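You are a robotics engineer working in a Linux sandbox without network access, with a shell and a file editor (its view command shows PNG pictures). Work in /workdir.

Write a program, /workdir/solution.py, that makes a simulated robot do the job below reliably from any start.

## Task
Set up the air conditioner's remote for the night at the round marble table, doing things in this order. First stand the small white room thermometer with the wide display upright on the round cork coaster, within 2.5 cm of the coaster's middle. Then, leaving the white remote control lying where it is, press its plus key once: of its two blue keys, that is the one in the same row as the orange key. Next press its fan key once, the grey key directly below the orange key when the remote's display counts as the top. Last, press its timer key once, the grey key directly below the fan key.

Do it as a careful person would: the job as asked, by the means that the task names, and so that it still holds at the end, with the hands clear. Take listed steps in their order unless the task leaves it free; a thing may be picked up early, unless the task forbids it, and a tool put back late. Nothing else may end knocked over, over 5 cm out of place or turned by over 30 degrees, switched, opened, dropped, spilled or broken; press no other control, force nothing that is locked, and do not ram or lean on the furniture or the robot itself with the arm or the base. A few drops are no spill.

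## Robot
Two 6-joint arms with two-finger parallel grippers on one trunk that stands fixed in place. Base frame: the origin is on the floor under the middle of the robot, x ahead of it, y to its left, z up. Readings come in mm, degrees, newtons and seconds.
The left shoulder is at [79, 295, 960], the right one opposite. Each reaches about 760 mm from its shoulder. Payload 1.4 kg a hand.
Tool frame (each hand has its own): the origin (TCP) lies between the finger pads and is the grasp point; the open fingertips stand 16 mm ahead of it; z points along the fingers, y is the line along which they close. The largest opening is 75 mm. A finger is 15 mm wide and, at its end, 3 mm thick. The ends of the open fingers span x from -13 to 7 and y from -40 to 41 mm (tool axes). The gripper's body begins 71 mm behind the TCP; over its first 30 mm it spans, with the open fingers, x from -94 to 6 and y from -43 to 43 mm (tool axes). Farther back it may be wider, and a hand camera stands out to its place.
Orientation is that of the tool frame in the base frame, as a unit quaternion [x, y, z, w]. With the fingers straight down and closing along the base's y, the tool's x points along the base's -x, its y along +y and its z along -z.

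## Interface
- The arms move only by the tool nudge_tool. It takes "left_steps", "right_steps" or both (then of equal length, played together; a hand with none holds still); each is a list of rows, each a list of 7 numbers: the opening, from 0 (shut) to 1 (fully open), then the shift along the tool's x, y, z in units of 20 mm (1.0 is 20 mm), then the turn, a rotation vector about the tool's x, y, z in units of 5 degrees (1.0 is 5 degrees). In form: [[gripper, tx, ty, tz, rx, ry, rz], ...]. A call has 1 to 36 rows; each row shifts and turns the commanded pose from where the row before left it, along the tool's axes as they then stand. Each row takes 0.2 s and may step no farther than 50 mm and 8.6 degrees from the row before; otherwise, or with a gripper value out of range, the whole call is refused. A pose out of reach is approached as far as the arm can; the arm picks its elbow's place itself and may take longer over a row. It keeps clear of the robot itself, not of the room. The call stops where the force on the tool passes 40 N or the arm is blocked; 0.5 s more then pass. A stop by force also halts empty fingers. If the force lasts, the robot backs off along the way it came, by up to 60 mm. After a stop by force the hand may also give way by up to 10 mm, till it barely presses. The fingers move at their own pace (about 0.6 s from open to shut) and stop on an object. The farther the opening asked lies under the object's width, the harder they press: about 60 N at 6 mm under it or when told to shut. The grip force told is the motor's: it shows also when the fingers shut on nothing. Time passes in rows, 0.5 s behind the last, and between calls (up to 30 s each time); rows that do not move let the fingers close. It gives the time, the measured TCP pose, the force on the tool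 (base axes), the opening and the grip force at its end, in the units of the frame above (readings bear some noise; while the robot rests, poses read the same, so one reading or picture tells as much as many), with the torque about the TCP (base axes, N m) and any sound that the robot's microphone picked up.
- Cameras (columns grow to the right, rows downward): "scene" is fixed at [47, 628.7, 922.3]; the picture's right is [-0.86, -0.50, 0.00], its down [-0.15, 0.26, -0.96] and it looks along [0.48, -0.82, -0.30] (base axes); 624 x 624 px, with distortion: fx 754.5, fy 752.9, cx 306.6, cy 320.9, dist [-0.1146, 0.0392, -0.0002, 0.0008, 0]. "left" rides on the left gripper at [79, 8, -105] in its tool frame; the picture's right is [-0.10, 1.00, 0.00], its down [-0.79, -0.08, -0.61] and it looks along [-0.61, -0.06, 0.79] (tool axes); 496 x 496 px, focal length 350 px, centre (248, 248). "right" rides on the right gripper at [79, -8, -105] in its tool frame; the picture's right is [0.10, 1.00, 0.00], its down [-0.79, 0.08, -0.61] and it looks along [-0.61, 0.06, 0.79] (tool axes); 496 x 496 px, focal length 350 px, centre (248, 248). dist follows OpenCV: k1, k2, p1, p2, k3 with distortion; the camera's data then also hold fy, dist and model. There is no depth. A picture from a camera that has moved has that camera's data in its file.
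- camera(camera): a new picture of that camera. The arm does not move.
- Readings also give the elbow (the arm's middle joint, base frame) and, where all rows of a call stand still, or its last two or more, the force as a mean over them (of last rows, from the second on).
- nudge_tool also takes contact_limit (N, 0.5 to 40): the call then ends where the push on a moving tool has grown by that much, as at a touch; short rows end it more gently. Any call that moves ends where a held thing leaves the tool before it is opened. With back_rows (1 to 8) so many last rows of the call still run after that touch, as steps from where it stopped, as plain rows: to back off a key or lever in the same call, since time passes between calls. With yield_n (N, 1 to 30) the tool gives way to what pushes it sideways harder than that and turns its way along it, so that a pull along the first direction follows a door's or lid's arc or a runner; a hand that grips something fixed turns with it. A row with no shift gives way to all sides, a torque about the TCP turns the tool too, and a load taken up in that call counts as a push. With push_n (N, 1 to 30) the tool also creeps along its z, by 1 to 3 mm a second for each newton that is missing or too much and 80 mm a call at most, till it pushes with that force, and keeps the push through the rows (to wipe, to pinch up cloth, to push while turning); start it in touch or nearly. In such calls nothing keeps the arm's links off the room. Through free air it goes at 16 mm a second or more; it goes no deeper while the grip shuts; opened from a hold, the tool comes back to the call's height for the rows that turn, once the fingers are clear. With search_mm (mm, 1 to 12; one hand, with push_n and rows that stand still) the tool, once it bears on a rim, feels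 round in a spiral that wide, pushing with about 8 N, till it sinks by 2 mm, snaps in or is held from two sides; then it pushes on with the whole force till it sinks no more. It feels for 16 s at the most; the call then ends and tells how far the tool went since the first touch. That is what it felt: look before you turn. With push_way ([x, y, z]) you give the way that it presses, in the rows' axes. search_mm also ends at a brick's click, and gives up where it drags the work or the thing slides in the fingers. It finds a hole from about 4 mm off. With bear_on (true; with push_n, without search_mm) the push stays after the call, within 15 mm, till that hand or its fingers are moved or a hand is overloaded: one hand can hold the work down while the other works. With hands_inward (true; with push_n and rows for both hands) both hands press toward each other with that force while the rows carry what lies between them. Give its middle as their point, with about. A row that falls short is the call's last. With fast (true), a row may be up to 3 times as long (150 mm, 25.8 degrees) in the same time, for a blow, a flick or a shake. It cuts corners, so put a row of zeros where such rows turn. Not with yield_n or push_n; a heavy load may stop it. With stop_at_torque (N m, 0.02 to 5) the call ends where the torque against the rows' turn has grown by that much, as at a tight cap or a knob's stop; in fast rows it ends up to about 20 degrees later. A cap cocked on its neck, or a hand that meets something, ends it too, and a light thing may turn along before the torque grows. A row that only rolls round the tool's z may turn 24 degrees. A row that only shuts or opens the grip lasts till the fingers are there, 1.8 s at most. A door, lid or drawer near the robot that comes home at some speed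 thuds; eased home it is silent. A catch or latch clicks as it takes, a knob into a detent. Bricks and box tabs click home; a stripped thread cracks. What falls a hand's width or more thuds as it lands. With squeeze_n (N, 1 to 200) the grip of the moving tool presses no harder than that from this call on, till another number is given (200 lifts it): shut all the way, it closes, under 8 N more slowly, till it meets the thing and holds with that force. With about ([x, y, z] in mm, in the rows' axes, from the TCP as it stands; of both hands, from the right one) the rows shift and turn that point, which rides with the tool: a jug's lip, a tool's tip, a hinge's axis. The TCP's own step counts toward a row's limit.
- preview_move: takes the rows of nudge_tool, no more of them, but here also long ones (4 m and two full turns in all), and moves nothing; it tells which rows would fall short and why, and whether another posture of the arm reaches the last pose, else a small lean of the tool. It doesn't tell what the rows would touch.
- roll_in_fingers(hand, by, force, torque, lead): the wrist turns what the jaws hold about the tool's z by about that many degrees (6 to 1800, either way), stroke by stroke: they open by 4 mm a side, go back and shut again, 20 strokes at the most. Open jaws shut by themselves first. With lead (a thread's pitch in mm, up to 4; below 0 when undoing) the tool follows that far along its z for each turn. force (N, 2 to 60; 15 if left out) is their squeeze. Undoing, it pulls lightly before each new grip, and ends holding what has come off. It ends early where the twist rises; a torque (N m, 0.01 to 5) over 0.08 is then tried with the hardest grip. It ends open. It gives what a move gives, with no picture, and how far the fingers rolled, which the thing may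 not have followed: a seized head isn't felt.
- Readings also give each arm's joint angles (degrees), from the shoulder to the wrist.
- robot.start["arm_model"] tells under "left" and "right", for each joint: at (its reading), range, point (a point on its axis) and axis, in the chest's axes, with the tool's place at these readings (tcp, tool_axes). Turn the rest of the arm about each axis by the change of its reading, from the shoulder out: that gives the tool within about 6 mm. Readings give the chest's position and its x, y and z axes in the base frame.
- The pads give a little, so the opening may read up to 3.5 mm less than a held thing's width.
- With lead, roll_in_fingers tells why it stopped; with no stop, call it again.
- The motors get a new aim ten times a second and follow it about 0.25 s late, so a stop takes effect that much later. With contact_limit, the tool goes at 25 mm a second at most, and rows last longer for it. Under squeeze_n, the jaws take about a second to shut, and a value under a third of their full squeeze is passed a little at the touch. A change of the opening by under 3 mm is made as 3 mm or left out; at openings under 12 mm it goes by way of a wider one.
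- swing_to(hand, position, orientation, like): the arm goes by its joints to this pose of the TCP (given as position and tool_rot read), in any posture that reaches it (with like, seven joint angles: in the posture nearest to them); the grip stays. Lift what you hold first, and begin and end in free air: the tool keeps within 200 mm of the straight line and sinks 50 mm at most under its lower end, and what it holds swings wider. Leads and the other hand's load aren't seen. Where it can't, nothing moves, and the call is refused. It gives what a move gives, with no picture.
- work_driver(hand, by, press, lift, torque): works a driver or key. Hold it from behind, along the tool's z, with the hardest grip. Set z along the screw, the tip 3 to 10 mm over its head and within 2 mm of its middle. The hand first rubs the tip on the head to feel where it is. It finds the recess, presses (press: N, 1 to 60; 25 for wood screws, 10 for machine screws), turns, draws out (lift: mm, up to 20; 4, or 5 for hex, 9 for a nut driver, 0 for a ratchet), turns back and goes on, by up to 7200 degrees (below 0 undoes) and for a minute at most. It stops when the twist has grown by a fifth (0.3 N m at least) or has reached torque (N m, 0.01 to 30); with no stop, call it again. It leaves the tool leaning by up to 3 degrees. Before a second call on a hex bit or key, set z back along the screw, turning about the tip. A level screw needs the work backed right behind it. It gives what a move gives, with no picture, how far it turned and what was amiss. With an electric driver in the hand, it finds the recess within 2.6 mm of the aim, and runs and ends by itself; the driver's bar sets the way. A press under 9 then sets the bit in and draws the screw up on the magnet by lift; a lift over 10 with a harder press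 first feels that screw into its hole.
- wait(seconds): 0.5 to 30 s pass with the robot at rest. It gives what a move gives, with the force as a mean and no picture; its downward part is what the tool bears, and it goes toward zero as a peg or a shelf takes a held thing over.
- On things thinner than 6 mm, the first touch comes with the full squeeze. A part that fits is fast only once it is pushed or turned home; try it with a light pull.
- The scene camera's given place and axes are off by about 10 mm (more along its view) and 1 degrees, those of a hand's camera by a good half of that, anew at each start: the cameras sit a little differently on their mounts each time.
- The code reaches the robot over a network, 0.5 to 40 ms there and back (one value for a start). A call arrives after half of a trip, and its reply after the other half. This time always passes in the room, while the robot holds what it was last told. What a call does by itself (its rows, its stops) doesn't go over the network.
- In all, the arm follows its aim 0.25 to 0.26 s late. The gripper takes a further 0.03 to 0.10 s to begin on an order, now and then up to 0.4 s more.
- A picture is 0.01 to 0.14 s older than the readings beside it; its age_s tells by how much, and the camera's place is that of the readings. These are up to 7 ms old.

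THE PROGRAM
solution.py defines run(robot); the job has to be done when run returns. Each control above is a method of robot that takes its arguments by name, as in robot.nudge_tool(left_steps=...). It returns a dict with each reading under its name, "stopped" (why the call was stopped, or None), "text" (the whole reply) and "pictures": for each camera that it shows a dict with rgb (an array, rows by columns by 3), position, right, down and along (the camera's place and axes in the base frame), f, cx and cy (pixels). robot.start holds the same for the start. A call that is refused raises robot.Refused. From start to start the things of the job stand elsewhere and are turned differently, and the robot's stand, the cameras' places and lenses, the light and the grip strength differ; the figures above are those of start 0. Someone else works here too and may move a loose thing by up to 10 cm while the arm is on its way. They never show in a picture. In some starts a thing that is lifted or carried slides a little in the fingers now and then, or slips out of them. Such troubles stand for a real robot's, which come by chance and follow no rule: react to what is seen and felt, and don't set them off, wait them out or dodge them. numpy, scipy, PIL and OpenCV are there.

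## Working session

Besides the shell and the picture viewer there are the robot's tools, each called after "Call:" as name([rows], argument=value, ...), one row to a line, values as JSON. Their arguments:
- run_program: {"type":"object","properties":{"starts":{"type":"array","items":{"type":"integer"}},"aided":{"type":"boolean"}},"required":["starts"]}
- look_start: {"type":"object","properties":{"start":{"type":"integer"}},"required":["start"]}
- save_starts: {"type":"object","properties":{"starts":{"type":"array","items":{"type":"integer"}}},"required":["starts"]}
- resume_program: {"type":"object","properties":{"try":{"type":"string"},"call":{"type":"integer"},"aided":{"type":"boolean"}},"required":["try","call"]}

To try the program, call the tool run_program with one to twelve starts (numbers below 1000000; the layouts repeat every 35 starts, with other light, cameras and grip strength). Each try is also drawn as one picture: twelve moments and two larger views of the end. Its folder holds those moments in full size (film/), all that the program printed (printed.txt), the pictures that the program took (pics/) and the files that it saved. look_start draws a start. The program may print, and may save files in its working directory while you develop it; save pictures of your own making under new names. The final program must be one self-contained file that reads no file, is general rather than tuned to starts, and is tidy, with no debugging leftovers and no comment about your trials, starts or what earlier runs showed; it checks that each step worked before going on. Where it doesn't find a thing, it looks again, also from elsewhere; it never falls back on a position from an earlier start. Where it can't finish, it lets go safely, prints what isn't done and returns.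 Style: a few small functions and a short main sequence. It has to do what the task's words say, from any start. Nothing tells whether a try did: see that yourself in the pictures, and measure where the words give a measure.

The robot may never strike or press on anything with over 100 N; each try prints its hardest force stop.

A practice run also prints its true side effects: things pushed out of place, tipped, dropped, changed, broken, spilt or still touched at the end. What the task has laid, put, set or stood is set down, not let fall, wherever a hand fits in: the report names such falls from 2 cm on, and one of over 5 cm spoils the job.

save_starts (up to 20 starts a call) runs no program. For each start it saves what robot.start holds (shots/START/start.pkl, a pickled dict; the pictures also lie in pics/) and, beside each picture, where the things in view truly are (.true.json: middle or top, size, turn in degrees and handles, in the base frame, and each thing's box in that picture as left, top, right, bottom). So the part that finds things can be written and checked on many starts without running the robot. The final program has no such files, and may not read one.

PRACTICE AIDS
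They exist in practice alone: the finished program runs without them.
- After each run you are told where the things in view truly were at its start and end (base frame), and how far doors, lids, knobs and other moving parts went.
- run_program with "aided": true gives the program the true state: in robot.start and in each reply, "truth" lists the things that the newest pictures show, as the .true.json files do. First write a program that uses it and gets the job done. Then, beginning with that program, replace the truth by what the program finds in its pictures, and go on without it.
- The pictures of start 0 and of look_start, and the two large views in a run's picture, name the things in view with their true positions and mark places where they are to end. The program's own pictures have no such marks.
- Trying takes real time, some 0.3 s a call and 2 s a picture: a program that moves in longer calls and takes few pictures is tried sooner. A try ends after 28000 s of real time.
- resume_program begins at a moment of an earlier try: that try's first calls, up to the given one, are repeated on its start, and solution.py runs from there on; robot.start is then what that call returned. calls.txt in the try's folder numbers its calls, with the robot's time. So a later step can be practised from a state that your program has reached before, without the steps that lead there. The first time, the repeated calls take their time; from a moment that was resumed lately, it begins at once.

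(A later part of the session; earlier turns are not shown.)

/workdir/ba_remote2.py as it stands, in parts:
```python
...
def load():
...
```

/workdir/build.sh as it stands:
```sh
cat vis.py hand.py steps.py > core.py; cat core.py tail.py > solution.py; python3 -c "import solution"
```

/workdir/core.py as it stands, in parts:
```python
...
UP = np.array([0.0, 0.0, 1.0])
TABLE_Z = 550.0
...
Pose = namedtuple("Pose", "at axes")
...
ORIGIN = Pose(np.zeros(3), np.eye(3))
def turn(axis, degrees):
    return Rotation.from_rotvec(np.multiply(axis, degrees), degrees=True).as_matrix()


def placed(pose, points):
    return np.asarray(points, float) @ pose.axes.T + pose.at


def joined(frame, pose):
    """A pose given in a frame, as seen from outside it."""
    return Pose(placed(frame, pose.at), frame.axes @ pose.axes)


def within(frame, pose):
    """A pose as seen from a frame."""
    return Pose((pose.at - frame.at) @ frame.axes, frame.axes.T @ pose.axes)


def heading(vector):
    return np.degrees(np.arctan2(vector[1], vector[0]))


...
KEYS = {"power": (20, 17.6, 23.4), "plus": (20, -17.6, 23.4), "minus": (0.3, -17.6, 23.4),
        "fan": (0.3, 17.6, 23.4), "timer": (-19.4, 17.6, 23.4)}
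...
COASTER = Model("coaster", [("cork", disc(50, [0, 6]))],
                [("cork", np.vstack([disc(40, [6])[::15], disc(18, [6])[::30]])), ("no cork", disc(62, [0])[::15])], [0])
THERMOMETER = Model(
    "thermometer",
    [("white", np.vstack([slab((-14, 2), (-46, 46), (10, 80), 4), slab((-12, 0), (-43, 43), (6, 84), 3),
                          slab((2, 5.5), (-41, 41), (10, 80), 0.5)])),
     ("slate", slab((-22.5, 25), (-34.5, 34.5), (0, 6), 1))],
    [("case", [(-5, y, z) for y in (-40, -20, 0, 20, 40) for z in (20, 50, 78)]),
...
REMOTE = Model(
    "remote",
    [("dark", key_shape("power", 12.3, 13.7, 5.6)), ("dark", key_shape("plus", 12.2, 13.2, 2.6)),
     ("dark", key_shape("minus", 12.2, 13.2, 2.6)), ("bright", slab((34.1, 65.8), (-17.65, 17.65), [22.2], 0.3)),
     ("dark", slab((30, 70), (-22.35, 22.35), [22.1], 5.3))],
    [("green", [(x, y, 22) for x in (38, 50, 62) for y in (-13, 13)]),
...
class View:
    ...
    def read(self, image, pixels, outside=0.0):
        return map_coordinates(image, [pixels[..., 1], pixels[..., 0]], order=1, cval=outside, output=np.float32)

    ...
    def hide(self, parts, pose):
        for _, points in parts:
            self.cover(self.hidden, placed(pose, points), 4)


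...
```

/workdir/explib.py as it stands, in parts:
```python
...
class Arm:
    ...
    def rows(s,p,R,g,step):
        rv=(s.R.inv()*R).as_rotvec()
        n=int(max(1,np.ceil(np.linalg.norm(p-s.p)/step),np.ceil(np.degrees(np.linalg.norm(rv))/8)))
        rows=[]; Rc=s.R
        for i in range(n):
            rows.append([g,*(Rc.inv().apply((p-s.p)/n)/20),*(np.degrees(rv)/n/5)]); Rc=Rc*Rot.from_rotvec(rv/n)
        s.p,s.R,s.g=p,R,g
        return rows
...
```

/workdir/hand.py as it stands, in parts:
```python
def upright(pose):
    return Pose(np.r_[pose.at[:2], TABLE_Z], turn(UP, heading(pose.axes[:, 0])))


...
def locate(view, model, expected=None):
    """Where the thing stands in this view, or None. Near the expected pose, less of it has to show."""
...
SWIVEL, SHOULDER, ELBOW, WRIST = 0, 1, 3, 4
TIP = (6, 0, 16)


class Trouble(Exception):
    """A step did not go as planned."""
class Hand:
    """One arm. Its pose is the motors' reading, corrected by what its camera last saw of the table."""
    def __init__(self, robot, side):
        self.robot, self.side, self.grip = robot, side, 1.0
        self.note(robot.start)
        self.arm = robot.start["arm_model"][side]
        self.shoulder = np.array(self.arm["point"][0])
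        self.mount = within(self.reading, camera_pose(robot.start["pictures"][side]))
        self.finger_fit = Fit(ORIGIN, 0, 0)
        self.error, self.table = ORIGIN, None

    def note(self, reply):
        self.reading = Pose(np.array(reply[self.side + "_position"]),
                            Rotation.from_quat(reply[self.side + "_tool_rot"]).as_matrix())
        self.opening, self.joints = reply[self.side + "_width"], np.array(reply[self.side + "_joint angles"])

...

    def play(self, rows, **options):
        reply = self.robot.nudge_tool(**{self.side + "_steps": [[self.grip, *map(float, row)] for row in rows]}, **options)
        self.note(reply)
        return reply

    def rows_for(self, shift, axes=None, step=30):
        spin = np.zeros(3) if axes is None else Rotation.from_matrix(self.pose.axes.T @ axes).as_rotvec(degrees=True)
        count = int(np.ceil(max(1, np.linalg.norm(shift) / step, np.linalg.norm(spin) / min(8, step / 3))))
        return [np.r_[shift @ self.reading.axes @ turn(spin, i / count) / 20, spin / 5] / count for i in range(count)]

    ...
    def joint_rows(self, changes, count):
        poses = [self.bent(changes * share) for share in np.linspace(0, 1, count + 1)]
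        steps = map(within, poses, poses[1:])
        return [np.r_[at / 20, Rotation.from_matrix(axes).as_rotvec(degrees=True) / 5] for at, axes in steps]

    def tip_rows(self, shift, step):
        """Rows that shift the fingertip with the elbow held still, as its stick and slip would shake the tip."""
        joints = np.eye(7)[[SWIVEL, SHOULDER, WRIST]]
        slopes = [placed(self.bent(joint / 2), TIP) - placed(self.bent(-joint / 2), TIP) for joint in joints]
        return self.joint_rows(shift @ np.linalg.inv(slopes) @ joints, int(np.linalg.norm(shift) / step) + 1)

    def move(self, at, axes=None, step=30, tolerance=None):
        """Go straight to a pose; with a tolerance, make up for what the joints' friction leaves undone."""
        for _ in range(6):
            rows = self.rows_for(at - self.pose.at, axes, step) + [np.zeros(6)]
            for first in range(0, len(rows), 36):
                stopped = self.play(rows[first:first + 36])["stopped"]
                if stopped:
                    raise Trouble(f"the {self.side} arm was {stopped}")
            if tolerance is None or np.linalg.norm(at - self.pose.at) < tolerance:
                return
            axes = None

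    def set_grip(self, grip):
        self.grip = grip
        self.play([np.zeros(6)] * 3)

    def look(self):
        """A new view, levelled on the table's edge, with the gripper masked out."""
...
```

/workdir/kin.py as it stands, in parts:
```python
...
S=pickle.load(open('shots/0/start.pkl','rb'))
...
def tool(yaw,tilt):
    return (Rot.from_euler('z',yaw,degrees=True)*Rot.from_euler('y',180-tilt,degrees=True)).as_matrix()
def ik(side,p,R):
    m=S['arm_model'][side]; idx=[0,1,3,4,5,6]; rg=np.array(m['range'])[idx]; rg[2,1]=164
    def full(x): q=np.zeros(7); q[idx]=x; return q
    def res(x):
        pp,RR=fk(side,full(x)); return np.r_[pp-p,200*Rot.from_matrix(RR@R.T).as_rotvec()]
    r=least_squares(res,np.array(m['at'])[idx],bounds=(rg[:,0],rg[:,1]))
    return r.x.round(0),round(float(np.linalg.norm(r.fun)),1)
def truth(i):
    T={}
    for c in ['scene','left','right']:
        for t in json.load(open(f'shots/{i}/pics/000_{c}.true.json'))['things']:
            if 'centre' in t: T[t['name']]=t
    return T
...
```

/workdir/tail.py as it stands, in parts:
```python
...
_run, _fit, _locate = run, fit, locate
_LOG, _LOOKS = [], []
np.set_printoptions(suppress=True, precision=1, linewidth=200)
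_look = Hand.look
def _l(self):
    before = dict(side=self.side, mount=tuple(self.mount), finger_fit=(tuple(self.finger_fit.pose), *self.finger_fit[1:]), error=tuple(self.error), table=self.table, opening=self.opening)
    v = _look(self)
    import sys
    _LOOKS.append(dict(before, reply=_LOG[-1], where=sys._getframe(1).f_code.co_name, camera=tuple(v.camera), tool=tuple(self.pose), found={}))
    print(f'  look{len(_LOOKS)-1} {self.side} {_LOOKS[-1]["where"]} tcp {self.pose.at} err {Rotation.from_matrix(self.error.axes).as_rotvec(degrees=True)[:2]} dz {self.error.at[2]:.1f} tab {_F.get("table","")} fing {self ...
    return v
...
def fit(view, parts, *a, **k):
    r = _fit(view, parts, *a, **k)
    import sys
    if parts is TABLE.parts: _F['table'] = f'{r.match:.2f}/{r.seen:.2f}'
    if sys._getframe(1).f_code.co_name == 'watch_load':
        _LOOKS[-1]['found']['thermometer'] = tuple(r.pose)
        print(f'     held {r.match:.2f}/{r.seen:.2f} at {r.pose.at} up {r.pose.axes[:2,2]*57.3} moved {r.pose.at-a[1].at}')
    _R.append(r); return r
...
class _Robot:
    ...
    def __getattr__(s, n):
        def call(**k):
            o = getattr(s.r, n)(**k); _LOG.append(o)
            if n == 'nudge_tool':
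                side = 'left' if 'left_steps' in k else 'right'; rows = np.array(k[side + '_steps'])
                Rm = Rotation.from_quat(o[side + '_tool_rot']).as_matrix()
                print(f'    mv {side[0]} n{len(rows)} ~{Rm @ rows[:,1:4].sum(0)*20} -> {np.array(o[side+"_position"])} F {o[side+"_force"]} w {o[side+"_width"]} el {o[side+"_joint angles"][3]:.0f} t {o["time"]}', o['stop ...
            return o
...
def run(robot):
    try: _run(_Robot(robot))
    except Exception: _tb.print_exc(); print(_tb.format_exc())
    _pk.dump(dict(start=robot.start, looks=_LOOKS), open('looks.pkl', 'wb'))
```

```bash
cd /workdir && cat t_det.py t_rem.py mp.py disp.py kin.py; python3 - <<'E'
import json,glob,numpy as np
for s in range(25):
    T={}
    for f in glob.glob(f'shots/{s}/pics/*.true.json'):
        d=json.load(open(f)); d=d if isinstance(d,list) else d.get('things',d)
        for t in d: T[t['name']]=t
    if s==0: print(list(T.values()))
    print(s,[(k[:14],np.round(v.get('centre',v.get('top'))).astype(int).tolist(),v.get('turn')) for k,v in sorted(T.items()) if 'therm' in k or 'coaster' in k or k=='white remote control'])
E
```

```text
from core import *
import core,pickle,time,sys
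from kin import truth
np.set_printoptions(suppress=True,linewidth=200,precision=1)
class Fake:
    def __init__(s,st): s.start=st
    def camera(s,camera): return s.start
F=[];of=core.fit
def ff(*a,**k):
    r=of(*a,**k); F.append((a[1],r)); return r
core.fit=ff
for i in range(25):
    s=pickle.load(open(f'shots/{i}/start.pkl','rb')); T=truth(i)
    for c in ('left','right'):
        t=time.time(); h=Hand(Fake(s),c); v=h.look(); out=f'{i}{c[0]} tab {F[-1][1].match:.2f}/{F[-1][1].seen:.2f} {Rotation.from_matrix(h.error.axes).as_rotvec(degrees=True)[:2]} {h.error.at[2]:.0f}'
        if h.table is None: print(out,'NO TABLE'); continue
        C=np.array(T['round marble table']['centre'][:2])
        for n,m in (('room thermometer',THERMOMETER),('coaster',COASTER),('white remote control',REMOTE)):
            F.clear(); p=locate(v,m); b=max((r for _,r in F),key=lambda r:r.match)
            if p is None: out+=f' | none {b.match:.2f}/{b.seen:.2f}'; continue
            b=[r for _,r in F if r.pose is p][0]; d=T[n]['centre'][:2]-C; e=p.at[:2]-h.table[:2]
            oth=max([r.match for _,r in F if np.linalg.norm(r.pose.at-p.at)>30 and r.seen>.3]+[0])
            out+=f' | {b.match:.2f}/{b.seen:.2f} o{oth:.2f} {e-d} z{p.at[2]-550:.0f} y{heading(p.axes[:,0]):.0f}'
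        print(out,f'{time.time()-t:.1f}s')
import pickle,numpy as np,sys
from core import *
import core
np.set_printoptions(suppress=True,precision=1,linewidth=180)
def restore(l):
    v=View(l['reply']['pictures'][l['side']]); mount=Pose(*l['mount']); tool=Pose(*l['tool']); v.camera=Pose(*l['camera'])
    v.hide(fingers(l['opening'],[FINGERTIP,FINGER_ROOT]),tool); v.hidden[int(v.project(placed(tool,(6,0,-55)))[1]):]=1
    v.table=l['table'] if l['table'] is not None else tool.at
    return v,tool
if __name__=='__main__':
  for run in sys.argv[1:]:
    d=pickle.load(open(f'runs/{run}/looks.pkl','rb'))
    for i,l in enumerate(d['looks']):
        if 'remote' not in l['found']: continue
        v,tool=restore(l); old=Pose(*l['found']['remote'])
        rs=[refine(v,REMOTE,Pose(old.at+dd,old.axes)) for dd in ((0,0,0),(4,4,0),(-4,3,4),(0,-5,-3))]
        r=max(rs,key=lambda r:r.match); tip=(placed(tool,(6,0,16))-r.pose.at)@r.pose.axes
        print(i,l['where'],old.at,r.pose.at,r.pose.axes[:2,2]*57.3,f'{r.match:.2f}/{r.seen:.2f}','spread',np.array([np.linalg.norm(q.pose.at-r.pose.at) for q in rs]),'tip',tip)
import sys,cv2,glob
from mont import mont
d=sys.argv[1]; cols=int(sys.argv[2]); sz=int(sys.argv[3])
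fs=[]
for a in sys.argv[4:]: fs+=sorted(glob.glob(f'{d}/{a}*.png'))
ims=[]
for f in fs:
    im=cv2.resize(cv2.imread(f),(sz,sz),interpolation=cv2.INTER_AREA); cv2.putText(im,f.split('/')[-1][:-4],(3,sz-5),0,.5,(0,255,255),1); ims.append(im[...,::-1])
mont(ims,cols,'pics/m.png')
import sys,pickle,numpy as np,cv2
from core import *
from mont import mont
d=pickle.load(open(sys.argv[1]+'/looks.pkl','rb'))
ims=[]
for i,l in enumerate(d['looks']):
    if 'remote' not in l['found']: continue
    pic=l['reply']['pictures'][l['side']]; v=View(pic); v.camera=Pose(*l['camera']); p=Pose(*l['found']['remote'])
    xs,ys=np.meshgrid(np.arange(70,-30,-0.4),np.arange(28,-28,-0.4),indexing='ij')
    px=v.project(placed(p,np.stack([xs,ys,xs*0+22.5],-1))).astype(np.float32)
    im=cv2.remap(pic['rgb'],px[...,0],px[...,1],cv2.INTER_CUBIC); cv2.putText(im,f'{i} {l["where"]}',(2,12),0,.4,(255,255,0),1); ims.append(im)
mont(ims,10,'pics/m.png')
import numpy as np,pickle,json,os
from scipy.spatial.transform import Rotation as Rot
from scipy.optimize import least_squares
S=pickle.load(open('shots/0/start.pkl','rb'))
def fk(side,q,S=S):
    m=S['arm_model'][side]; R=np.eye(3); t=np.zeros(3)
    for a,p,d in zip(m['axis'],m['point'],np.radians(np.array(q)-m['at'])):
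        Rj=Rot.from_rotvec(np.array(a)*d).as_matrix(); p=np.array(p)
        t=t+R@(p-Rj@p); R=R@Rj
    return R@m['tcp']+t+[0,0,960], R@np.array(m['tool_axes']).T
def tool(yaw,tilt):
    return (Rot.from_euler('z',yaw,degrees=True)*Rot.from_euler('y',180-tilt,degrees=True)).as_matrix()
def ik(side,p,R):
    m=S['arm_model'][side]; idx=[0,1,3,4,5,6]; rg=np.array(m['range'])[idx]; rg[2,1]=164
    def full(x): q=np.zeros(7); q[idx]=x; return q
    def res(x):
        pp,RR=fk(side,full(x)); return np.r_[pp-p,200*Rot.from_matrix(RR@R.T).as_rotvec()]
    r=least_squares(res,np.array(m['at'])[idx],bounds=(rg[:,0],rg[:,1]))
    return r.x.round(0),round(float(np.linalg.norm(r.fun)),1)
def truth(i):
    T={}
    for c in ['scene','left','right']:
        for t in json.load(open(f'shots/{i}/pics/000_{c}.true.json'))['things']:
            if 'centre' in t: T[t['name']]=t
    return T
if __name__=='__main__':
    for i in range(25):
        T=truth(i); th=np.array(T['room thermometer']['centre']); c=np.array(T['coaster']['centre']); k=np.array(T['white remote plus key']['centre'])
        yaw=np.degrees(np.arctan2(c[1]-300,c[0]-60))
        s=f'{i} r={np.hypot(c[1]-300,c[0]-60):.0f} '
        for tl in (25,35,45):
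            a,e=ik('left',th+[0,0,24],tool(-90,tl)); b,e2=ik('left',c+[0,0,69],tool(yaw,tl))
            s+=f'| {tl}: g {a[2]:.0f} {a[4]:.0f} {a[5]:.0f} {e} p {b[2]:.0f} {e2} '
        for tl in (15,25,35):
            a,e=ik('right',k+[0,0,16],tool(np.degrees(np.arctan2(k[1]+300,k[0]-60)),tl)); s+=f'| k{a[2]:.0f}'
            a,e=ik('right',k+[0,0,16],tool(4,tl)); s+=f' {a[2]:.0f}'
        print(s)
[{'name': 'room thermometer', 'centre': [434.0, 161.0, 592.0], 'size': [92.0, 50.0, 84.0], 'yaw': -90.0, 'tilt': 0, 'foot_top_z': [550.0, 634.0], 'box': [134, 81, 254, 146]}, {'name': 'coaster', 'centre': [630.0, 81.0, 553.0], 'size': [100.0, 100.0, 6.0], 'yaw': -135.0, 'tilt': 0, 'foot_top_z': [550.0, 556.0], 'box': [157, 240, 198, 302]}, {'name': 'white remote plus key', 'centre': [518.0, -79.0, 573.0], 'handles': [[518.0, -79.0, 574.0]], 'moves': 'slides', 'axis': [0.0, 0.0, -1.0], 'now': -0.0, 'shut_open': [0.0, 1.0]}, {'name': 'white remote fan key', 'centre': [496.0, -45.0, 573.0], 'handles': [[496.0, -45.0, 574.0]], 'moves': 'slides', 'axis': [0.0, 0.0, -1.0], 'now': -0.0, 'shut_open': [0.0, 1.0], 'box': [0, 186, 14, 197]}, {'name': 'white remote timer key', 'centre': [477.0, -46.0, 573.0], 'handles': [[477.0, -46.0, 574.0]], 'moves': 'slides', 'axis': [0.0, 0.0, -1.0], 'now': -0.0, 'shut_open': [0.0, 1.0]}, {'name': 'white remote light key', 'centre': [479.0, -82.0, 573.0], 'handles': [[479.0, -82.0, 574.0]], 'moves': 'slides', 'axis': [0.0, 0.0, -1.0], 'now': -0.0, 'shut_open': [0.0, 1.0]}, {'name': 'white remote turbo key', 'centre': [478.0, -64.0, 573.0], 'handles': [[478.0, -64.0, 574.0]], 'moves': 'slides', 'axis': [0.0, 0.0, -1.0], 'now': -0.0, 'shut_open': [0.0, 1.0]}, {'name': 'white remote minus key', 'centre': [498.0, -80.0, 573.0], 'handles': [[498.0, -80.0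, 574.0]], 'moves': 'slides', 'axis': [0.0, 0.0, -1.0], 'now': -0.0, 'shut_open': [0.0, 1.0]}, {'name': 'white remote swing key', 'centre': [497.0, -63.0, 573.0], 'handles': [[497.0, -63.0, 574.0]], 'moves': 'slides', 'axis': [0.0, 0.0, -1.0], 'now': -0.0, 'shut_open': [0.0, 1.0]}, {'name': 'white remote mode key', 'centre': [517.0, -61.0, 573.0], 'handles': [[517.0, -61.0, 574.0]], 'moves': 'slides', 'axis': [0.0, 0.0, -1.0], 'now': -0.0, 'shut_open': [0.0, 1.0], 'box': [0, 205, 8, 215]}, {'name': 'white remote control', 'centre': [497.0, -63.0, 561.0], 'size': [55.0, 162.0, 22.0], 'yaw': -86.0, 'tilt': 0, 'foot_top_z': [550.0, 572.0], 'box': [0, 134, 57, 257]}, {'name': 'white remote power key', 'centre': [516.0, -44.0, 573.0], 'handles': [[516.0, -44.0, 574.0]], 'moves': 'slides', 'axis': [0.0, 0.0, -1.0], 'now': -0.0, 'shut_open': [0.0, 1.0], 'box': [8, 203, 24, 214]}, {'name': 'round marble table', 'centre': [544.0, -32.0, 275.0], 'size': [620.0, 620.0, 550.0], 'yaw': -90.0, 'tilt': 0, 'foot_top_z': [0.0, 550.0], 'box': [0, 0, 316, 370]}, {'name': 'remote stand', 'centre': [724.0, -112.0, 600.0], 'size': [100.0, 85.0, 100.0], 'yaw': -90.0, 'tilt': 0, 'foot_top_z': [550.0, 650.0], 'box': [0, 308, 62, 402]}]
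0 [('coaster', [630, 81, 553], None), ('room thermomet', [434, 161, 592], None), ('white remote c', [497, -63, 561], None)]
1 [('coaster', [601, 38, 553], None), ('room thermomet', [406, -2, 592], None), ('white remote c', [397, -113, 561], None)]
2 [('coaster', [584, 81, 553], None), ('room thermomet', [472, 125, 592], None), ('white remote c', [447, -63, 561], None)]
3 [('coaster', [671, 94, 553], None), ('room thermomet', [344, 61, 592], None), ('white remote c', [447, -63, 561], None)]
4 [('coaster', [656, 113, 553], None), ('room thermomet', [377, 19, 592], None), ('white remote c', [497, -63, 561], None)]
5 [('coaster', [642, 124, 553], None), ('room thermomet', [402, 155, 592], None), ('white remote c', [447, -63, 561], None)]
6 [('coaster', [478, 38, 553], None), ('room thermomet', [366, 103, 592], None), ('white remote c', [397, -113, 561], None)]
7 [('coaster', [543, 89, 553], None), ('room thermomet', [357, 47, 592], None), ('white remote c', [447, -63, 561], None)]
8 [('coaster', [614, 67, 553], None), ('room thermomet', [381, 80, 592], None), ('white remote c', [447, -63, 561], None)]
9 [('coaster', [480, 139, 553], None), ('room thermomet', [309, 111, 592], None), ('white remote c', [397, -13, 561], None)]
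10 [('coaster', [618, 140, 553], None), ('room thermomet', [351, 105, 592], None), ('white remote c', [397, -13, 561], None)]
11 [('coaster', [587, 92, 553], None), ('room thermomet', [464, 133, 592], None), ('white remote c', [497, -63, 561], None)]
12 [('coaster', [515, 67, 553], None), ('room thermomet', [320, 0, 592], None), ('white remote c', [447, -63, 561], None)]
13 [('coaster', [642, 40, 553], None), ('room thermomet', [430, 31, 592], None), ('white remote c', [497, -113, 561], None)]
14 [('coaster', [593, 74, 553], None), ('room thermomet', [341, 39, 592], None), ('white remote c', [447, -63, 561], None)]
15 [('coaster', [546, 80, 553], None), ('room thermomet', [339, 38, 592], None), ('white remote c', [397, -63, 561], None)]
16 [('coaster', [654, 63, 553], None), ('room thermomet', [423, 131, 592], None), ('white remote c', [497, -63, 561], None)]
17 [('coaster', [437, 84, 553], None), ('room thermomet', [303, 60, 592], None), ('white remote c', [447, -63, 561], None)]
18 [('coaster', [660, 57, 553], None), ('room thermomet', [386, 157, 592], None), ('white remote c', [447, -63, 561], None)]
19 [('coaster', [610, 40, 553], None), ('room thermomet', [487, 66, 592], None), ('white remote c', [447, -113, 561], None)]
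20 [('coaster', [598, 87, 553], None), ('room thermomet', [459, 62, 592], None), ('white remote c', [447, -63, 561], None)]
21 [('coaster', [572, 120, 553], None), ('room thermomet', [398, 179, 592], None), ('white remote c', [447, -13, 561], None)]
22 [('coaster', [614, 63, 553], None), ('room thermomet', [404, 29, 592], None), ('white remote c', [397, -113, 561], None)]
23 [('coaster', [598, 103, 553], None), ('room thermomet', [492, -13, 592], None), ('white remote c', [397, -113, 561], None)]
24 [('coaster', [628, 160, 553], None), ('room thermomet', [448, 153, 592], None), ('white remote c', [497, -13, 561], None)]
```

View /workdir/start0/pics/000_scene.png

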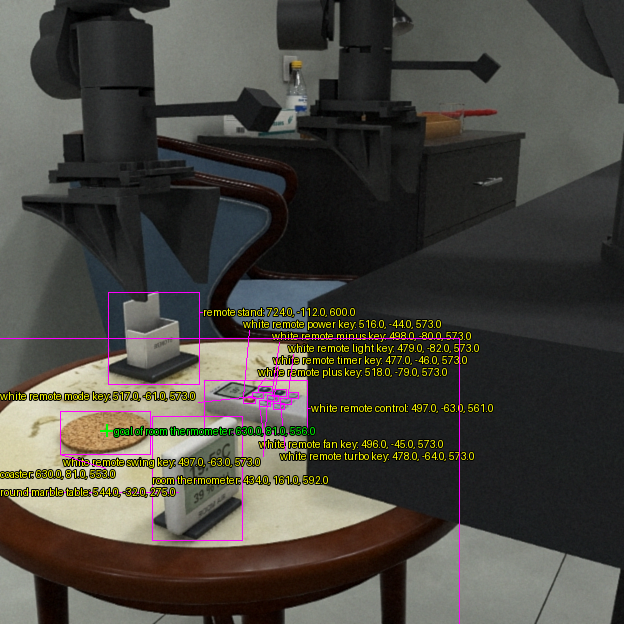

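```bash
cd /workdir && cp steps.py steps_old.py && python3 - <<'E'
import re
from kin import *
print([ (i,truth(i)['room thermometer']['yaw']) for i in range(25)])
print(S['arm_model']['left']['range'])
for tx in (444,494,545):
  for ty in (-82,18):
    print(tx,ty,[ (ik('left',np.array([tx+x,ty+y,840.]),tool(d,l))[1]) for x,y,d,l in [(-100, 100, 0, -15), (20, 100, 0, 0), (-170, 120, 0, -20), (-60, 0, -30, -10), (-40, 200, 0, -10), (-60, -80, -45, 0)]],
     [ (ik('right',np.array([tx+x,ty-y,840.]),tool(-d,l))[1]) for x,y,d,l in [(-100, 100, 0, -15), (20, 100, 0, 0), (-170, 120, 0, -20), (-60, 0, -30, -10), (-40, 200, 0, -10), (-60, -80, -45, 0)]], ik('left',np.array([tx-100,ty+100,840.]),tool(0,-15))[0])
E
grep -h "short\|reach" runs/*/printed.txt | cut -c1-330 | head -5
```

```text
[(0, -90.0), (1, -90.0), (2, -90.0), (3, -90.0), (4, -90.0), (5, -90.0), (6, -90.0), (7, -90.0), (8, -90.0), (9, -90.0), (10, -90.0), (11, -90.0), (12, -90.0), (13, -90.0), (14, -90.0), (15, -90.0), (16, -90.0), (17, -90.0), (18, -90.0), (19, -90.0), (20, -90.0), (21, -90.0), (22, -90.0), (23, -90.0), (24, -90.0)]
[[-148.0, 173.0], [-88.0, 118.0], [0.0, 0.0], [2.0, 175.0], [-88.0, 88.0], [2.0, 178.0], [-118.0, 118.0]]
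444 -82 [0.0, 4.7, 0.0, 38.1, 0.0, 54.3] [0.0, 0.0, 0.0, 0.0, 0.0, 0.0] [37. 54. 62. 76. 81. 36.]
444 18 [0.0, 0.0, 0.0, 0.0, 0.0, 5.0] [0.0, 0.0, 0.0, 11.5, 0.0, 22.5] [26. 42. 84. 67. 83. 25.]
494 -82 [3.8, 32.0, 0.0, 60.7, 0.0, 73.3] [0.0, 0.0, 0.0, 1.1, 0.0, 0.1] [34. 67. 36. 88. 82. 33.]
494 18 [0.0, 5.3, 0.0, 21.0, 0.0, 27.2] [0.0, 13.9, 0.0, 34.1, 0.0, 43.4] [23. 53. 65. 76. 84. 23.]
545 -82 [28.5, 60.1, 1.3, 84.8, 25.1, 94.1] [0.0, 25.3, 0.0, 26.8, 8.1, 25.9] [31. 72. 26. 88. 82. 31.]
545 18 [5.8, 35.9, 0.0, 46.7, 11.3, 50.9] [12.8, 43.7, 0.0, 59.8, 15.1, 66.0] [21. 66. 38. 88. 85. 21.]
```

```bash
cd /workdir && python3 - <<'E'
s=open('hand.py').read()
s=s.replace('''        self.robot, self.side, self.grip = robot, side, 1.0
''','''        self.robot, self.side, self.grip, self.clicks = robot, side, 1.0, 0
''')
s=s.replace('''        reply = self.robot.nudge_tool(**{self.side + "_steps": [[self.grip, *map(float, row)] for row in rows]}, **options)
        self.note(reply)
        return reply
''','''        for first in range(0, len(rows), 36):
            steps = [[self.grip, *map(float, row)] for row in rows[first:first + 36]]
            reply = self.robot.nudge_tool(**{self.side + "_steps": steps})
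            self.note(reply)
            self.clicks += str(reply.get("heard")).count("click")
            if reply["stopped"]:
                raise Trouble(f"the {self.side} arm stopped: {reply['stopped']}")
''').replace("def play(self, rows, **options):","def play(self, rows):")
s=s.replace('''            rows = self.rows_for(at - self.pose.at, axes, step) + [np.zeros(6)]
            for first in range(0, len(rows), 36):
                stopped = self.play(rows[first:first + 36])["stopped"]
                if stopped:
                    raise Trouble(f"the {self.side} arm was {stopped}")
''','''            self.play(self.rows_for(at - self.pose.at, axes, step) + [REST])
''')
s=s.replace("self.play([np.zeros(6)] * 3)","self.play([REST] * 3)")
s=s.replace("TIP = (6, 0, 16)\n","TIP = (6, 0, 16)\nREST = np.zeros(6)\n")
s=s.replace('''        self.shoulder = np.array(self.arm["point"][0])
''','''        self.shoulder = np.r_[self.arm["point"][0][:2], TABLE_Z]
''')
open('hand.py','w').write(s)
E
cat > steps.py <<'E'


def aim(direction, lean):
    """Tool axes with the fingers down, leaning by so many degrees toward a compass direction."""
    return turn(UP, direction) @ turn((0, 1, 0), 180 - lean)


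def flat(direction):
    return turn(UP, direction)[:, 0]


def apart(a, b):
    return np.linalg.norm((a - b)[:2])


def rise(hand, height):
    """Go straight up to a height over the table."""
    gap = TABLE_Z + height - hand.pose.at[2]
    if gap > 10:
        hand.move(hand.pose.at + gap * UP, step=20)


def perch(hand, radius, direction, lean):
    """Go to a place high over the table, so far from the shoulder."""
    rise(hand, 150)
    hand.move(hand.shoulder + radius * flat(direction) + 290 * UP, aim(direction, lean))


def park(hand):
    perch(hand, 330, 0, 0)


LOOKOUTS = [(370, 5, 0), (330, 5, -15), (450, 5, 5), (370, 25, -5), (370, -18, -5), (440, 25, 10), (440, -18, 10)]


def survey(hand, models):
    """Look over the table from one place after another until all these things are found."""
    outward = np.sign(hand.shoulder[1])
    found = {}
    for radius, swing, lean in LOOKOUTS:
        middle = -30 * outward if hand.table is None else heading(hand.table - hand.shoulder)
        perch(hand, radius, middle + swing * outward, lean)
        view = hand.look()
        for model in models:
            pose = locate(view, model)
            found[model.name] = pose or found.get(model.name)
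            if pose and model is THERMOMETER:
                view.hide(model.parts, pose)
        if all(found.values()):
            return list(found.values())
    raise Trouble("can't find the " + " or the ".join(name for name in found if not found[name]))


def track(view, model, expected, leeway):
    """Find a thing again near where it was last seen."""
    pose = locate(view, model, expected)
    if pose is None or apart(pose.at, expected.at) > leeway:
        raise Trouble(f"the {model.name} is no longer where it was")
    return pose


# ---------------------------------------------------------------- the thermometer

GRIP_POINT = (-4.3, 0, 64)
GRIP_LEAN = 50


def grasp(hand, thermometer):
    """Close in on the thermometer along its edge, looking at every stop, and take it by its faces."""
    for back, height, tolerance in ((105, 72, None), (65, 42, None), (28, 15, 3), (5, 0, 2), (5, 0, 1.5)):
        edge = thermometer.axes[:, 1]
        direction = heading(edge * np.sign(edge @ (thermometer.at - hand.shoulder)))
        hand.move(placed(thermometer, GRIP_POINT) - back * flat(direction) + height * UP, aim(direction, GRIP_LEAN),
                  step=30 if back > 100 else 15, tolerance=tolerance)
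        thermometer = track(hand.look(), THERMOMETER, thermometer, 50 if back > 100 else 20)
    hand.set_grip(0.5)
    hand.set_grip(0)
    if not 14 < hand.opening < 26:
        raise Trouble("the fingers missed the thermometer")
    hand.load = within(hand.pose, thermometer)


def watch_load(hand):
    """Look how the thermometer now sits in the fingers; gives the view, with the thermometer masked out."""
    if hand.opening < 12:
        raise Trouble("the thermometer slipped out")
    view = hand.look()
    expected = joined(hand.pose, hand.load)
    result = fit(view, THERMOMETER.parts, expected, expected, (8, 8, 8, 5, 5, 5), 24)
    if result.match > 0.3:
        hand.load = within(hand.pose, result.pose)
    view.hide(THERMOMETER.parts, joined(hand.pose, hand.load))
    return view


def carry_to(hand, foot, direction=None, tolerance=None):
    """Bring the held thermometer's foot to a place, upright, with the hand pointing in that direction."""
    swing = 0 if direction is None else direction - heading(hand.pose.axes[:, 2])
    goal = Pose(foot, turn(UP, swing) @ upright(joined(hand.pose, hand.load)).axes)
    hand.move(*joined(goal, within(hand.load, ORIGIN)), step=14, tolerance=tolerance)
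    return watch_load(hand)


def foot_of(hand):
    return placed(hand.pose, hand.load.at)


def clear_of(remote, point):
    """The nearest place at which the carried thermometer keeps clear of the remote."""
    along = np.clip((point - remote.at) @ remote.axes[:, 0], -55, 55)
    away = (point - placed(remote, (along, 0, 0))) * (1, 1, 0)
    return point + away * max(0, 100 / np.linalg.norm(away) - 1)


def carry(hand, coaster, remote):
    """Carry the thermometer low over the table, find the coaster again, and hold it over the middle."""
    carry_to(hand, np.r_[foot_of(hand)[:2], TABLE_Z + 20], tolerance=4)
    first, last = heading(hand.pose.axes[:, 2]), heading(coaster.at - hand.shoulder)
    start, end = foot_of(hand), coaster.at - 70 * flat(last)
    for share in (0, 0.35, 0.7, 1):
        point = np.r_[(start + share * (end - start))[:2], TABLE_Z + 22]
        view = carry_to(hand, clear_of(remote, point), first + share * (last - first))
    for back, height, tolerance, leeway in ((25, 22, None, 130), (2, 18, 2.5, 20), (2, 12, 2.5, 20)):
        coaster = track(view, COASTER, coaster, leeway)
        direction = heading(coaster.at - hand.shoulder)
        view = carry_to(hand, coaster.at - back * flat(direction) + height * UP, direction, tolerance)
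    track(view, COASTER, coaster, 20)


def set_down(hand):
    """Go down in small steps till the thermometer bears on what is under it."""
    gap, top = foot_of(hand)[2] - TABLE_Z - 6, hand.reading.at[2]
    for _ in range(int(gap / 3) + 8):
        before = hand.reading.at[2]
        hand.move(hand.pose.at - 3 * UP)
        if before - hand.reading.at[2] < 1.2 and top - hand.reading.at[2] > gap - 4:
            return


def let_go(hand):
    """Put down whatever the hand holds, open it, and draw it back."""
    if hand.load and hand.opening > 12:
        set_down(hand)
    hand.load = None
    if hand.grip < 1:
        hand.set_grip(0.45)
        hand.set_grip(1)
    if hand.pose.at[2] < TABLE_Z + 120:
        hand.move(hand.pose.at - 65 * flat(heading(hand.pose.axes[:, 2])) + 48 * UP, step=15)


def stand_thermometer(hand):
    for _ in range(7):
        thermometer, coaster, remote = survey(hand, [THERMOMETER, COASTER, REMOTE])
        if apart(thermometer.at, coaster.at) < 15:
            return
        try:
            grasp(hand, thermometer)
            carry(hand, coaster, remote)
        except Trouble as trouble:
            print(f"Starting over: {trouble}.")
        let_go(hand)
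    raise Trouble("the thermometer did not stay on the coaster")


# ---------------------------------------------------------------- the keys

def over_key(hand, remote, key, height):
    """The shift that takes the fingertip to a height over a key."""
    return placed(remote, KEYS[key]) + height * UP - placed(hand.pose, TIP)


def hover(hand, remote, key):
    """Bring the fingertip down to just over a key, correcting by what the camera sees at each stop."""
    target = placed(remote, KEYS[key])
    axes = aim(heading(target - hand.shoulder), np.clip((apart(target, hand.shoulder) - 446) * 0.235, 12, 45))
    hand.move(target + 65 * UP - axes @ TIP, axes)
    flex = np.eye(7)[ELBOW]
    hand.play(hand.joint_rows(3 * flex, 3) + [REST] + hand.joint_rows(-0.4 * flex, 1))
    remote = track(hand.look(), REMOTE, remote, 40)
    for height in (32, 19, 10):
        hand.play(hand.tip_rows(over_key(hand, remote, key, height), 5))
        remote = track(hand.look(), REMOTE, remote, 15)
    return remote


def stroke(hand, remote, key, depth):
    """Push the key and let it go in one call. Drawing the tip inward keeps it from skidding and bouncing."""
    approach = over_key(hand, remote, key, 0)
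    if np.linalg.norm(approach[:2]) > 4 or approach[2] < -15:
        raise Trouble(f"the fingertip did not settle over the {key} key")
    push = -depth * (UP + 0.6 * flat(heading(hand.pose.at - hand.shoulder)))
    hand.play(hand.tip_rows(approach, 3) + hand.tip_rows(push, 3.5) + [REST]
              + hand.tip_rows(-push, 10) + hand.tip_rows(30 * UP, 15))


def press(hand, remote, key):
    """Press a key till it has clicked once; gives the remote's latest pose."""
    clicks, depth = hand.clicks, 7
    for _ in range(8):
        try:
            remote = hover(hand, remote or survey(hand, [REMOTE])[0], key)
            if hand.clicks == clicks:
                stroke(hand, remote, key, depth)
                depth += 2
        except Trouble as trouble:
            print(f"Starting over: {trouble}.")
            remote = None
        if hand.clicks > clicks:
            return remote
    raise Trouble(f"the {key} key did not click")


def run(robot):
    left, right = Hand(robot, "left"), Hand(robot, "right")
    left.look(), right.look()
    park(right)
    stand_thermometer(left)
    park(left)
    remote, = survey(right, [REMOTE])
    right.set_grip(0)
    for key in ("plus", "fan", "timer"):
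        remote = press(right, remote, key)
    survey(right, [REMOTE])
    park(right)
E
sed -i 's/self.error, self.table = ORIGIN, None/self.error, self.table, self.load = ORIGIN, None, None/' hand.py
python3 - <<'E'
s=open('/workdir/tail.py').read()
s=s.replace("_LOG, _LOOKS = [], []\n","""_LOG, _LOOKS, _TXT = [], [], []
import builtins as _b
def _p(*a): _TXT.append(' '.join(map(str, a)))
def print(*a): _p('>>>', *a); _b.print(*a)
""")
s=s.replace("print(f'  look","_p(f'  look").replace("print(f'     ","_p(f'     ").replace("print(f'    mv","_p(f'    mv")
s=s.replace("""_run(_Robot(robot))
    except Exception: _tb.print_exc(); print(_tb.format_exc())""","""_run(_Robot(robot))
    except Exception: print(_tb.format_exc())
    print('heard', [o['heard'] for o in _LOG if o.get('heard')], 'looks', len(_LOOKS))
    open('log.txt', 'w').write('\\n'.join(_TXT))""")
s+='''
_stroke = stroke
def stroke(hand, remote, key, depth):
    _p('STROKE', key, depth, -over_key(hand, remote, key, 0) @ turn(UP, heading(hand.pose.at - hand.shoulder)))
    return _stroke(hand, remote, key, depth)
'''
open('/workdir/tail.py','w').write(s)
E
sh build.sh
```

```text
(no output)
```

Call:
run_program(starts=[1,2,3], aided=true)

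```text
start 1: the program ran to its end; ended at 133 s after 87 calls; force stops 0; side effects: none; picture: runs/011_start1/film.png
truly, at the start (base frame, mm): room thermometer middle [406.0, -2.0, 592.0], turned -90.0 degrees; coaster top [601.0, 38.0, 556.0], turned -131.0 degrees; white remote plus key middle [418.0, -129.0, 573.0], slid to -0.0 (shut 0.0, open 1.0); white remote fan key middle [396.0, -95.0, 573.0], slid to -0.0 (shut 0.0, open 1.0); white remote timer key middle [377.0, -96.0, 573.0], slid to -0.0 (shut 0.0, open 1.0); white remote light key middle [379.0, -131.0, 573.0], slid to -0.0 (shut 0.0, open 1.0); white remote minus key middle [398.0, -130.0, 573.0], slid to -0.0 (shut 0.0, open 1.0); white remote turbo key middle [378.0, -114.0, 573.0], slid to -0.0 (shut 0.0, open 1.0); white remote swing key middle [397.0, -113.0, 573.0], slid to -0.0 (shut 0.0, open 1.0); white remote mode key middle [417.0, -111.0, 573.0], slid to -0.0 (shut 0.0, open 1.0); white remote control middle [397.0, -113.0, 561.0], turned -86.0 degrees; white remote power key middle [416.0, -94.0, 573.0], slid to -0.0 (shut 0.0, open 1.0); coaster middle [601.0, 38.0, 553.0], turned -131.0 degrees; remote stand middle [624.0, -162.0, 600.0], turned -90.0 degrees; round marble table middle [444.0, -82.0, 275.0], turned -90.0 degrees
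truly, at the end (base frame, mm): room thermometer middle [406.0, -2.0, 592.0], turned -90.0 degrees; coaster top [601.0, 38.0, 556.0], turned -131.0 degrees; white remote plus key middle [418.0, -129.0, 573.0], slid to -0.0 (shut 0.0, open 1.0); white remote fan key middle [396.0, -95.0, 573.0], slid to -0.0 (shut 0.0, open 1.0); white remote timer key middle [377.0, -96.0, 573.0], slid to -0.0 (shut 0.0, open 1.0); white remote power key middle [416.0, -94.0, 573.0], slid to -0.0 (shut 0.0, open 1.0); white remote mode key middle [417.0, -111.0, 573.0], slid to -0.0 (shut 0.0, open 1.0); white remote swing key middle [397.0, -113.0, 573.0], slid to -0.0 (shut 0.0, open 1.0); white remote turbo key middle [378.0, -114.0, 573.0], slid to -0.0 (shut 0.0, open 1.0); white remote control middle [397.0, -113.0, 561.0], turned -86.0 degrees; coaster middle [601.0, 38.0, 553.0], turned -131.0 degrees; white remote minus key middle [398.0, -130.0, 573.0], slid to -0.0 (shut 0.0, open 1.0); white remote light key middle [379.0, -131.0, 573.0], slid to -0.0 (shut 0.0, open 1.0); round marble table middle [444.0, -82.0, 275.0], turned -90.0 degrees; remote stand middle [624.0, -162.0, 600.0], turned -90.0 degrees
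truly, parts that move: white remote plus key slides from 0 (shut) to 1 (open) mm: -0 at the start, -0 to -0 on the way, -0 at the end; white remote fan key slides from 0 (shut) to 1 (open) mm: -0 at the start, -0 to -0 on the way, -0 at the end; white remote timer key slides from 0 (shut) to 1 (open) mm: -0 at the start, -0 to -0 on the way, -0 at the end; white remote light key slides from 0 (shut) to 1 (open) mm: -0 at the start, -0 to -0 on the way, -0 at the end; white remote minus key slides from 0 (shut) to 1 (open) mm: -0 at the start, -0 to -0 on the way, -0 at the end; white remote turbo key slides from 0 (shut) to 1 (open) mm: -0 at the start, -0 to -0 on the way, -0 at the end; white remote swing key slides from 0 (shut) to 1 (open) mm: -0 at the start, -0 to -0 on the way, -0 at the end; white remote mode key slides from 0 (shut) to 1 (open) mm: -0 at the start, -0 to -0 on the way, -0 at the end
Starting over: the thermometer is no longer where it was.
Starting over: the thermometer is no longer where it was.
Starting over: the thermometer is no longer where it was.
Starting over: the thermometer is no longer where it was.
Starting over: the thermometer is no longer where it was.
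Starting over: the thermometer is no longer where it was.
Starting over: the thermometer is no longer where it was.
Traceback (most recent call last):
  File "solution.py", line 631, in run
    try: _run(_Robot(robot))
         ~~~~^^^^^^^^^^^^^^^
  File "solution.py", line 576, in run
    stand_thermometer(left)
    ~~~~~~~~~~~~~~~~~^^^^^^
  File "solution.py", line 521, in stand_thermometer
    raise Trouble("the thermometer did not stay on the coaster")
<run_path>.Trouble: the thermometer did not stay on the coaster

heard [] looks 37

start 2: the program ran to its end; ended at 187 s after 154 calls; force stops 0; side effects: none; picture: runs/011_start2/film.png
truly, at the start (base frame, mm): room thermometer middle [472.0, 125.0, 592.0], turned -90.0 degrees; coaster top [584.0, 81.0, 556.0], turned 165.0 degrees; white remote plus key middle [468.0, -79.0, 573.0], slid to -0.0 (shut 0.0, open 1.0); white remote fan key middle [446.0, -45.0, 573.0], slid to -0.0 (shut 0.0, open 1.0); white remote timer key middle [427.0, -46.0, 573.0], slid to -0.0 (shut 0.0, open 1.0); white remote light key middle [429.0, -82.0, 573.0], slid to -0.0 (shut 0.0, open 1.0); white remote turbo key middle [428.0, -64.0, 573.0], slid to -0.0 (shut 0.0, open 1.0); white remote minus key middle [448.0, -80.0, 573.0], slid to -0.0 (shut 0.0, open 1.0); white remote swing key middle [447.0, -63.0, 573.0], slid to -0.0 (shut 0.0, open 1.0); white remote mode key middle [467.0, -61.0, 573.0], slid to -0.0 (shut 0.0, open 1.0); white remote control middle [447.0, -63.0, 561.0], turned -86.0 degrees; white remote power key middle [466.0, -44.0, 573.0], slid to -0.0 (shut 0.0, open 1.0); round marble table middle [494.0, -32.0, 275.0], turned -90.0 degrees; remote stand middle [674.0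, -112.0, 600.0], turned -90.0 degrees; coaster middle [584.0, 81.0, 553.0], turned 165.0 degrees
truly, at the end (base frame, mm): room thermometer middle [590.0, 76.0, 598.0], turned -25.0 degrees; coaster top [585.0, 80.0, 556.0], turned 166.0 degrees; white remote plus key middle [468.0, -79.0, 573.0], slid to -0.0 (shut 0.0, open 1.0); white remote fan key middle [446.0, -45.0, 573.0], slid to -0.0 (shut 0.0, open 1.0); white remote timer key middle [427.0, -46.0, 573.0], slid to -0.0 (shut 0.0, open 1.0); white remote light key middle [429.0, -81.0, 573.0], slid to -0.0 (shut 0.0, open 1.0); white remote minus key middle [448.0, -80.0, 573.0], slid to -0.0 (shut 0.0, open 1.0); white remote turbo key middle [428.0, -64.0, 573.0], slid to -0.0 (shut 0.0, open 1.0); white remote swing key middle [447.0, -63.0, 573.0], slid to -0.0 (shut 0.0, open 1.0); white remote mode key middle [467.0, -61.0, 573.0], slid to -0.0 (shut 0.0, open 1.0); white remote control middle [447.0, -63.0, 561.0], turned -86.0 degrees; white remote power key middle [466.0, -44.0, 573.0], slid to -0.0 (shut 0.0, open 1.0); coaster middle [585.0, 80.0, 553.0], turned 166.0 degrees; remote stand middle [674.0, -112.0, 600.0], turned -90.0 degrees
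truly, parts that move: white remote plus key slides from 0 (shut) to 1 (open) mm: -0 at the start, -0 to -0 on the way, -0 at the end; white remote fan key slides from 0 (shut) to 1 (open) mm: -0 at the start, -0 to -0 on the way, -0 at the end; white remote timer key slides from 0 (shut) to 1 (open) mm: -0 at the start, -0 to -0 on the way, -0 at the end; white remote light key slides from 0 (shut) to 1 (open) mm: -0 at the start, -0 to -0 on the way, -0 at the end; white remote turbo key slides from 0 (shut) to 1 (open) mm: -0 at the start, -0 to -0 on the way, -0 at the end; white remote minus key slides from 0 (shut) to 1 (open) mm: -0 at the start, -0 to -0 on the way, -0 at the end; white remote swing key slides from 0 (shut) to 1 (open) mm: -0 at the start, -0 to -0 on the way, -0 at the end; white remote mode key slides from 0 (shut) to 1 (open) mm: -0 at the start, -0 to -0 on the way, -0 at the end
Starting over: the thermometer is no longer where it was.
heard ['click', 'click', 'click'] looks 53

start 3: the program ran to its end; ended at 144 s after 101 calls; force stops 0; side effects: none; picture: runs/011_start3/film.png
truly, at the start (base frame, mm): room thermometer middle [344.0, 61.0, 592.0], turned -90.0 degrees; coaster top [671.0, 94.0, 556.0], turned 96.0 degrees; white remote plus key middle [468.0, -79.0, 573.0], slid to -0.0 (shut 0.0, open 1.0); white remote fan key middle [446.0, -45.0, 573.0], slid to -0.0 (shut 0.0, open 1.0); white remote timer key middle [427.0, -46.0, 573.0], slid to -0.0 (shut 0.0, open 1.0); white remote light key middle [429.0, -82.0, 573.0], slid to -0.0 (shut 0.0, open 1.0); white remote minus key middle [448.0, -80.0, 573.0], slid to -0.0 (shut 0.0, open 1.0); white remote turbo key middle [428.0, -64.0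, 573.0], slid to -0.0 (shut 0.0, open 1.0); white remote swing key middle [447.0, -63.0, 573.0], slid to -0.0 (shut 0.0, open 1.0); white remote mode key middle [467.0, -61.0, 573.0], slid to -0.0 (shut 0.0, open 1.0); white remote control middle [447.0, -63.0, 561.0], turned -86.0 degrees; white remote power key middle [466.0, -44.0, 573.0], slid to -0.0 (shut 0.0, open 1.0); coaster middle [671.0, 94.0, 553.0], turned 96.0 degrees; round marble table middle [494.0, -32.0, 275.0], turned -90.0 degrees; remote stand middle [674.0, -112.0, 600.0], turned -90.0 degrees
truly, at the end (base frame, mm): room thermometer middle [674.0, 96.0, 598.0], turned -19.0 degrees; coaster top [671.0, 94.0, 556.0], turned 96.0 degrees; white remote plus key middle [468.0, -79.0, 573.0], slid to -0.0 (shut 0.0, open 1.0); white remote fan key middle [446.0, -45.0, 573.0], slid to -0.0 (shut 0.0, open 1.0); white remote timer key middle [427.0, -46.0, 573.0], slid to -0.0 (shut 0.0, open 1.0); white remote light key middle [429.0, -82.0, 573.0], slid to -0.0 (shut 0.0, open 1.0); white remote minus key middle [448.0, -80.0, 573.0], slid to -0.0 (shut 0.0, open 1.0); white remote turbo key middle [428.0, -64.0, 573.0], slid to -0.0 (shut 0.0, open 1.0); white remote swing key middle [447.0, -63.0, 573.0], slid to -0.0 (shut 0.0, open 1.0); white remote mode key middle [467.0, -61.0, 573.0], slid to -0.0 (shut 0.0, open 1.0); white remote control middle [447.0, -63.0, 561.0], turned -86.0 degrees; white remote power key middle [466.0, -44.0, 573.0], slid to -0.0 (shut 0.0, open 1.0); remote stand middle [674.0, -112.0, 600.0], turned -90.0 degrees
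truly, parts that move: white remote plus key slides from 0 (shut) to 1 (open) mm: -0 at the start, -0 to -0 on the way, -0 at the end; white remote fan key slides from 0 (shut) to 1 (open) mm: -0 at the start, -0 to -0 on the way, -0 at the end; white remote timer key slides from 0 (shut) to 1 (open) mm: -0 at the start, -0 to -0 on the way, -0 at the end; white remote light key slides from 0 (shut) to 1 (open) mm: -0 at the start, -0 to -0 on the way, -0 at the end; white remote minus key slides from 0 (shut) to 1 (open) mm: -0 at the start, -0 to -0 on the way, -0 at the end; white remote turbo key slides from 0 (shut) to 1 (open) mm: -0 at the start, -0 to -0 on the way, -0 at the end; white remote swing key slides from 0 (shut) to 1 (open) mm: -0 at the start, -0 to -0 on the way, -0 at the end; white remote mode key slides from 0 (shut) to 1 (open) mm: -0 at the start, -0 to -0 on the way, -0 at the end
Starting over: the thermometer is no longer where it was.
heard ['click', 'click', 'click'] looks 41
```

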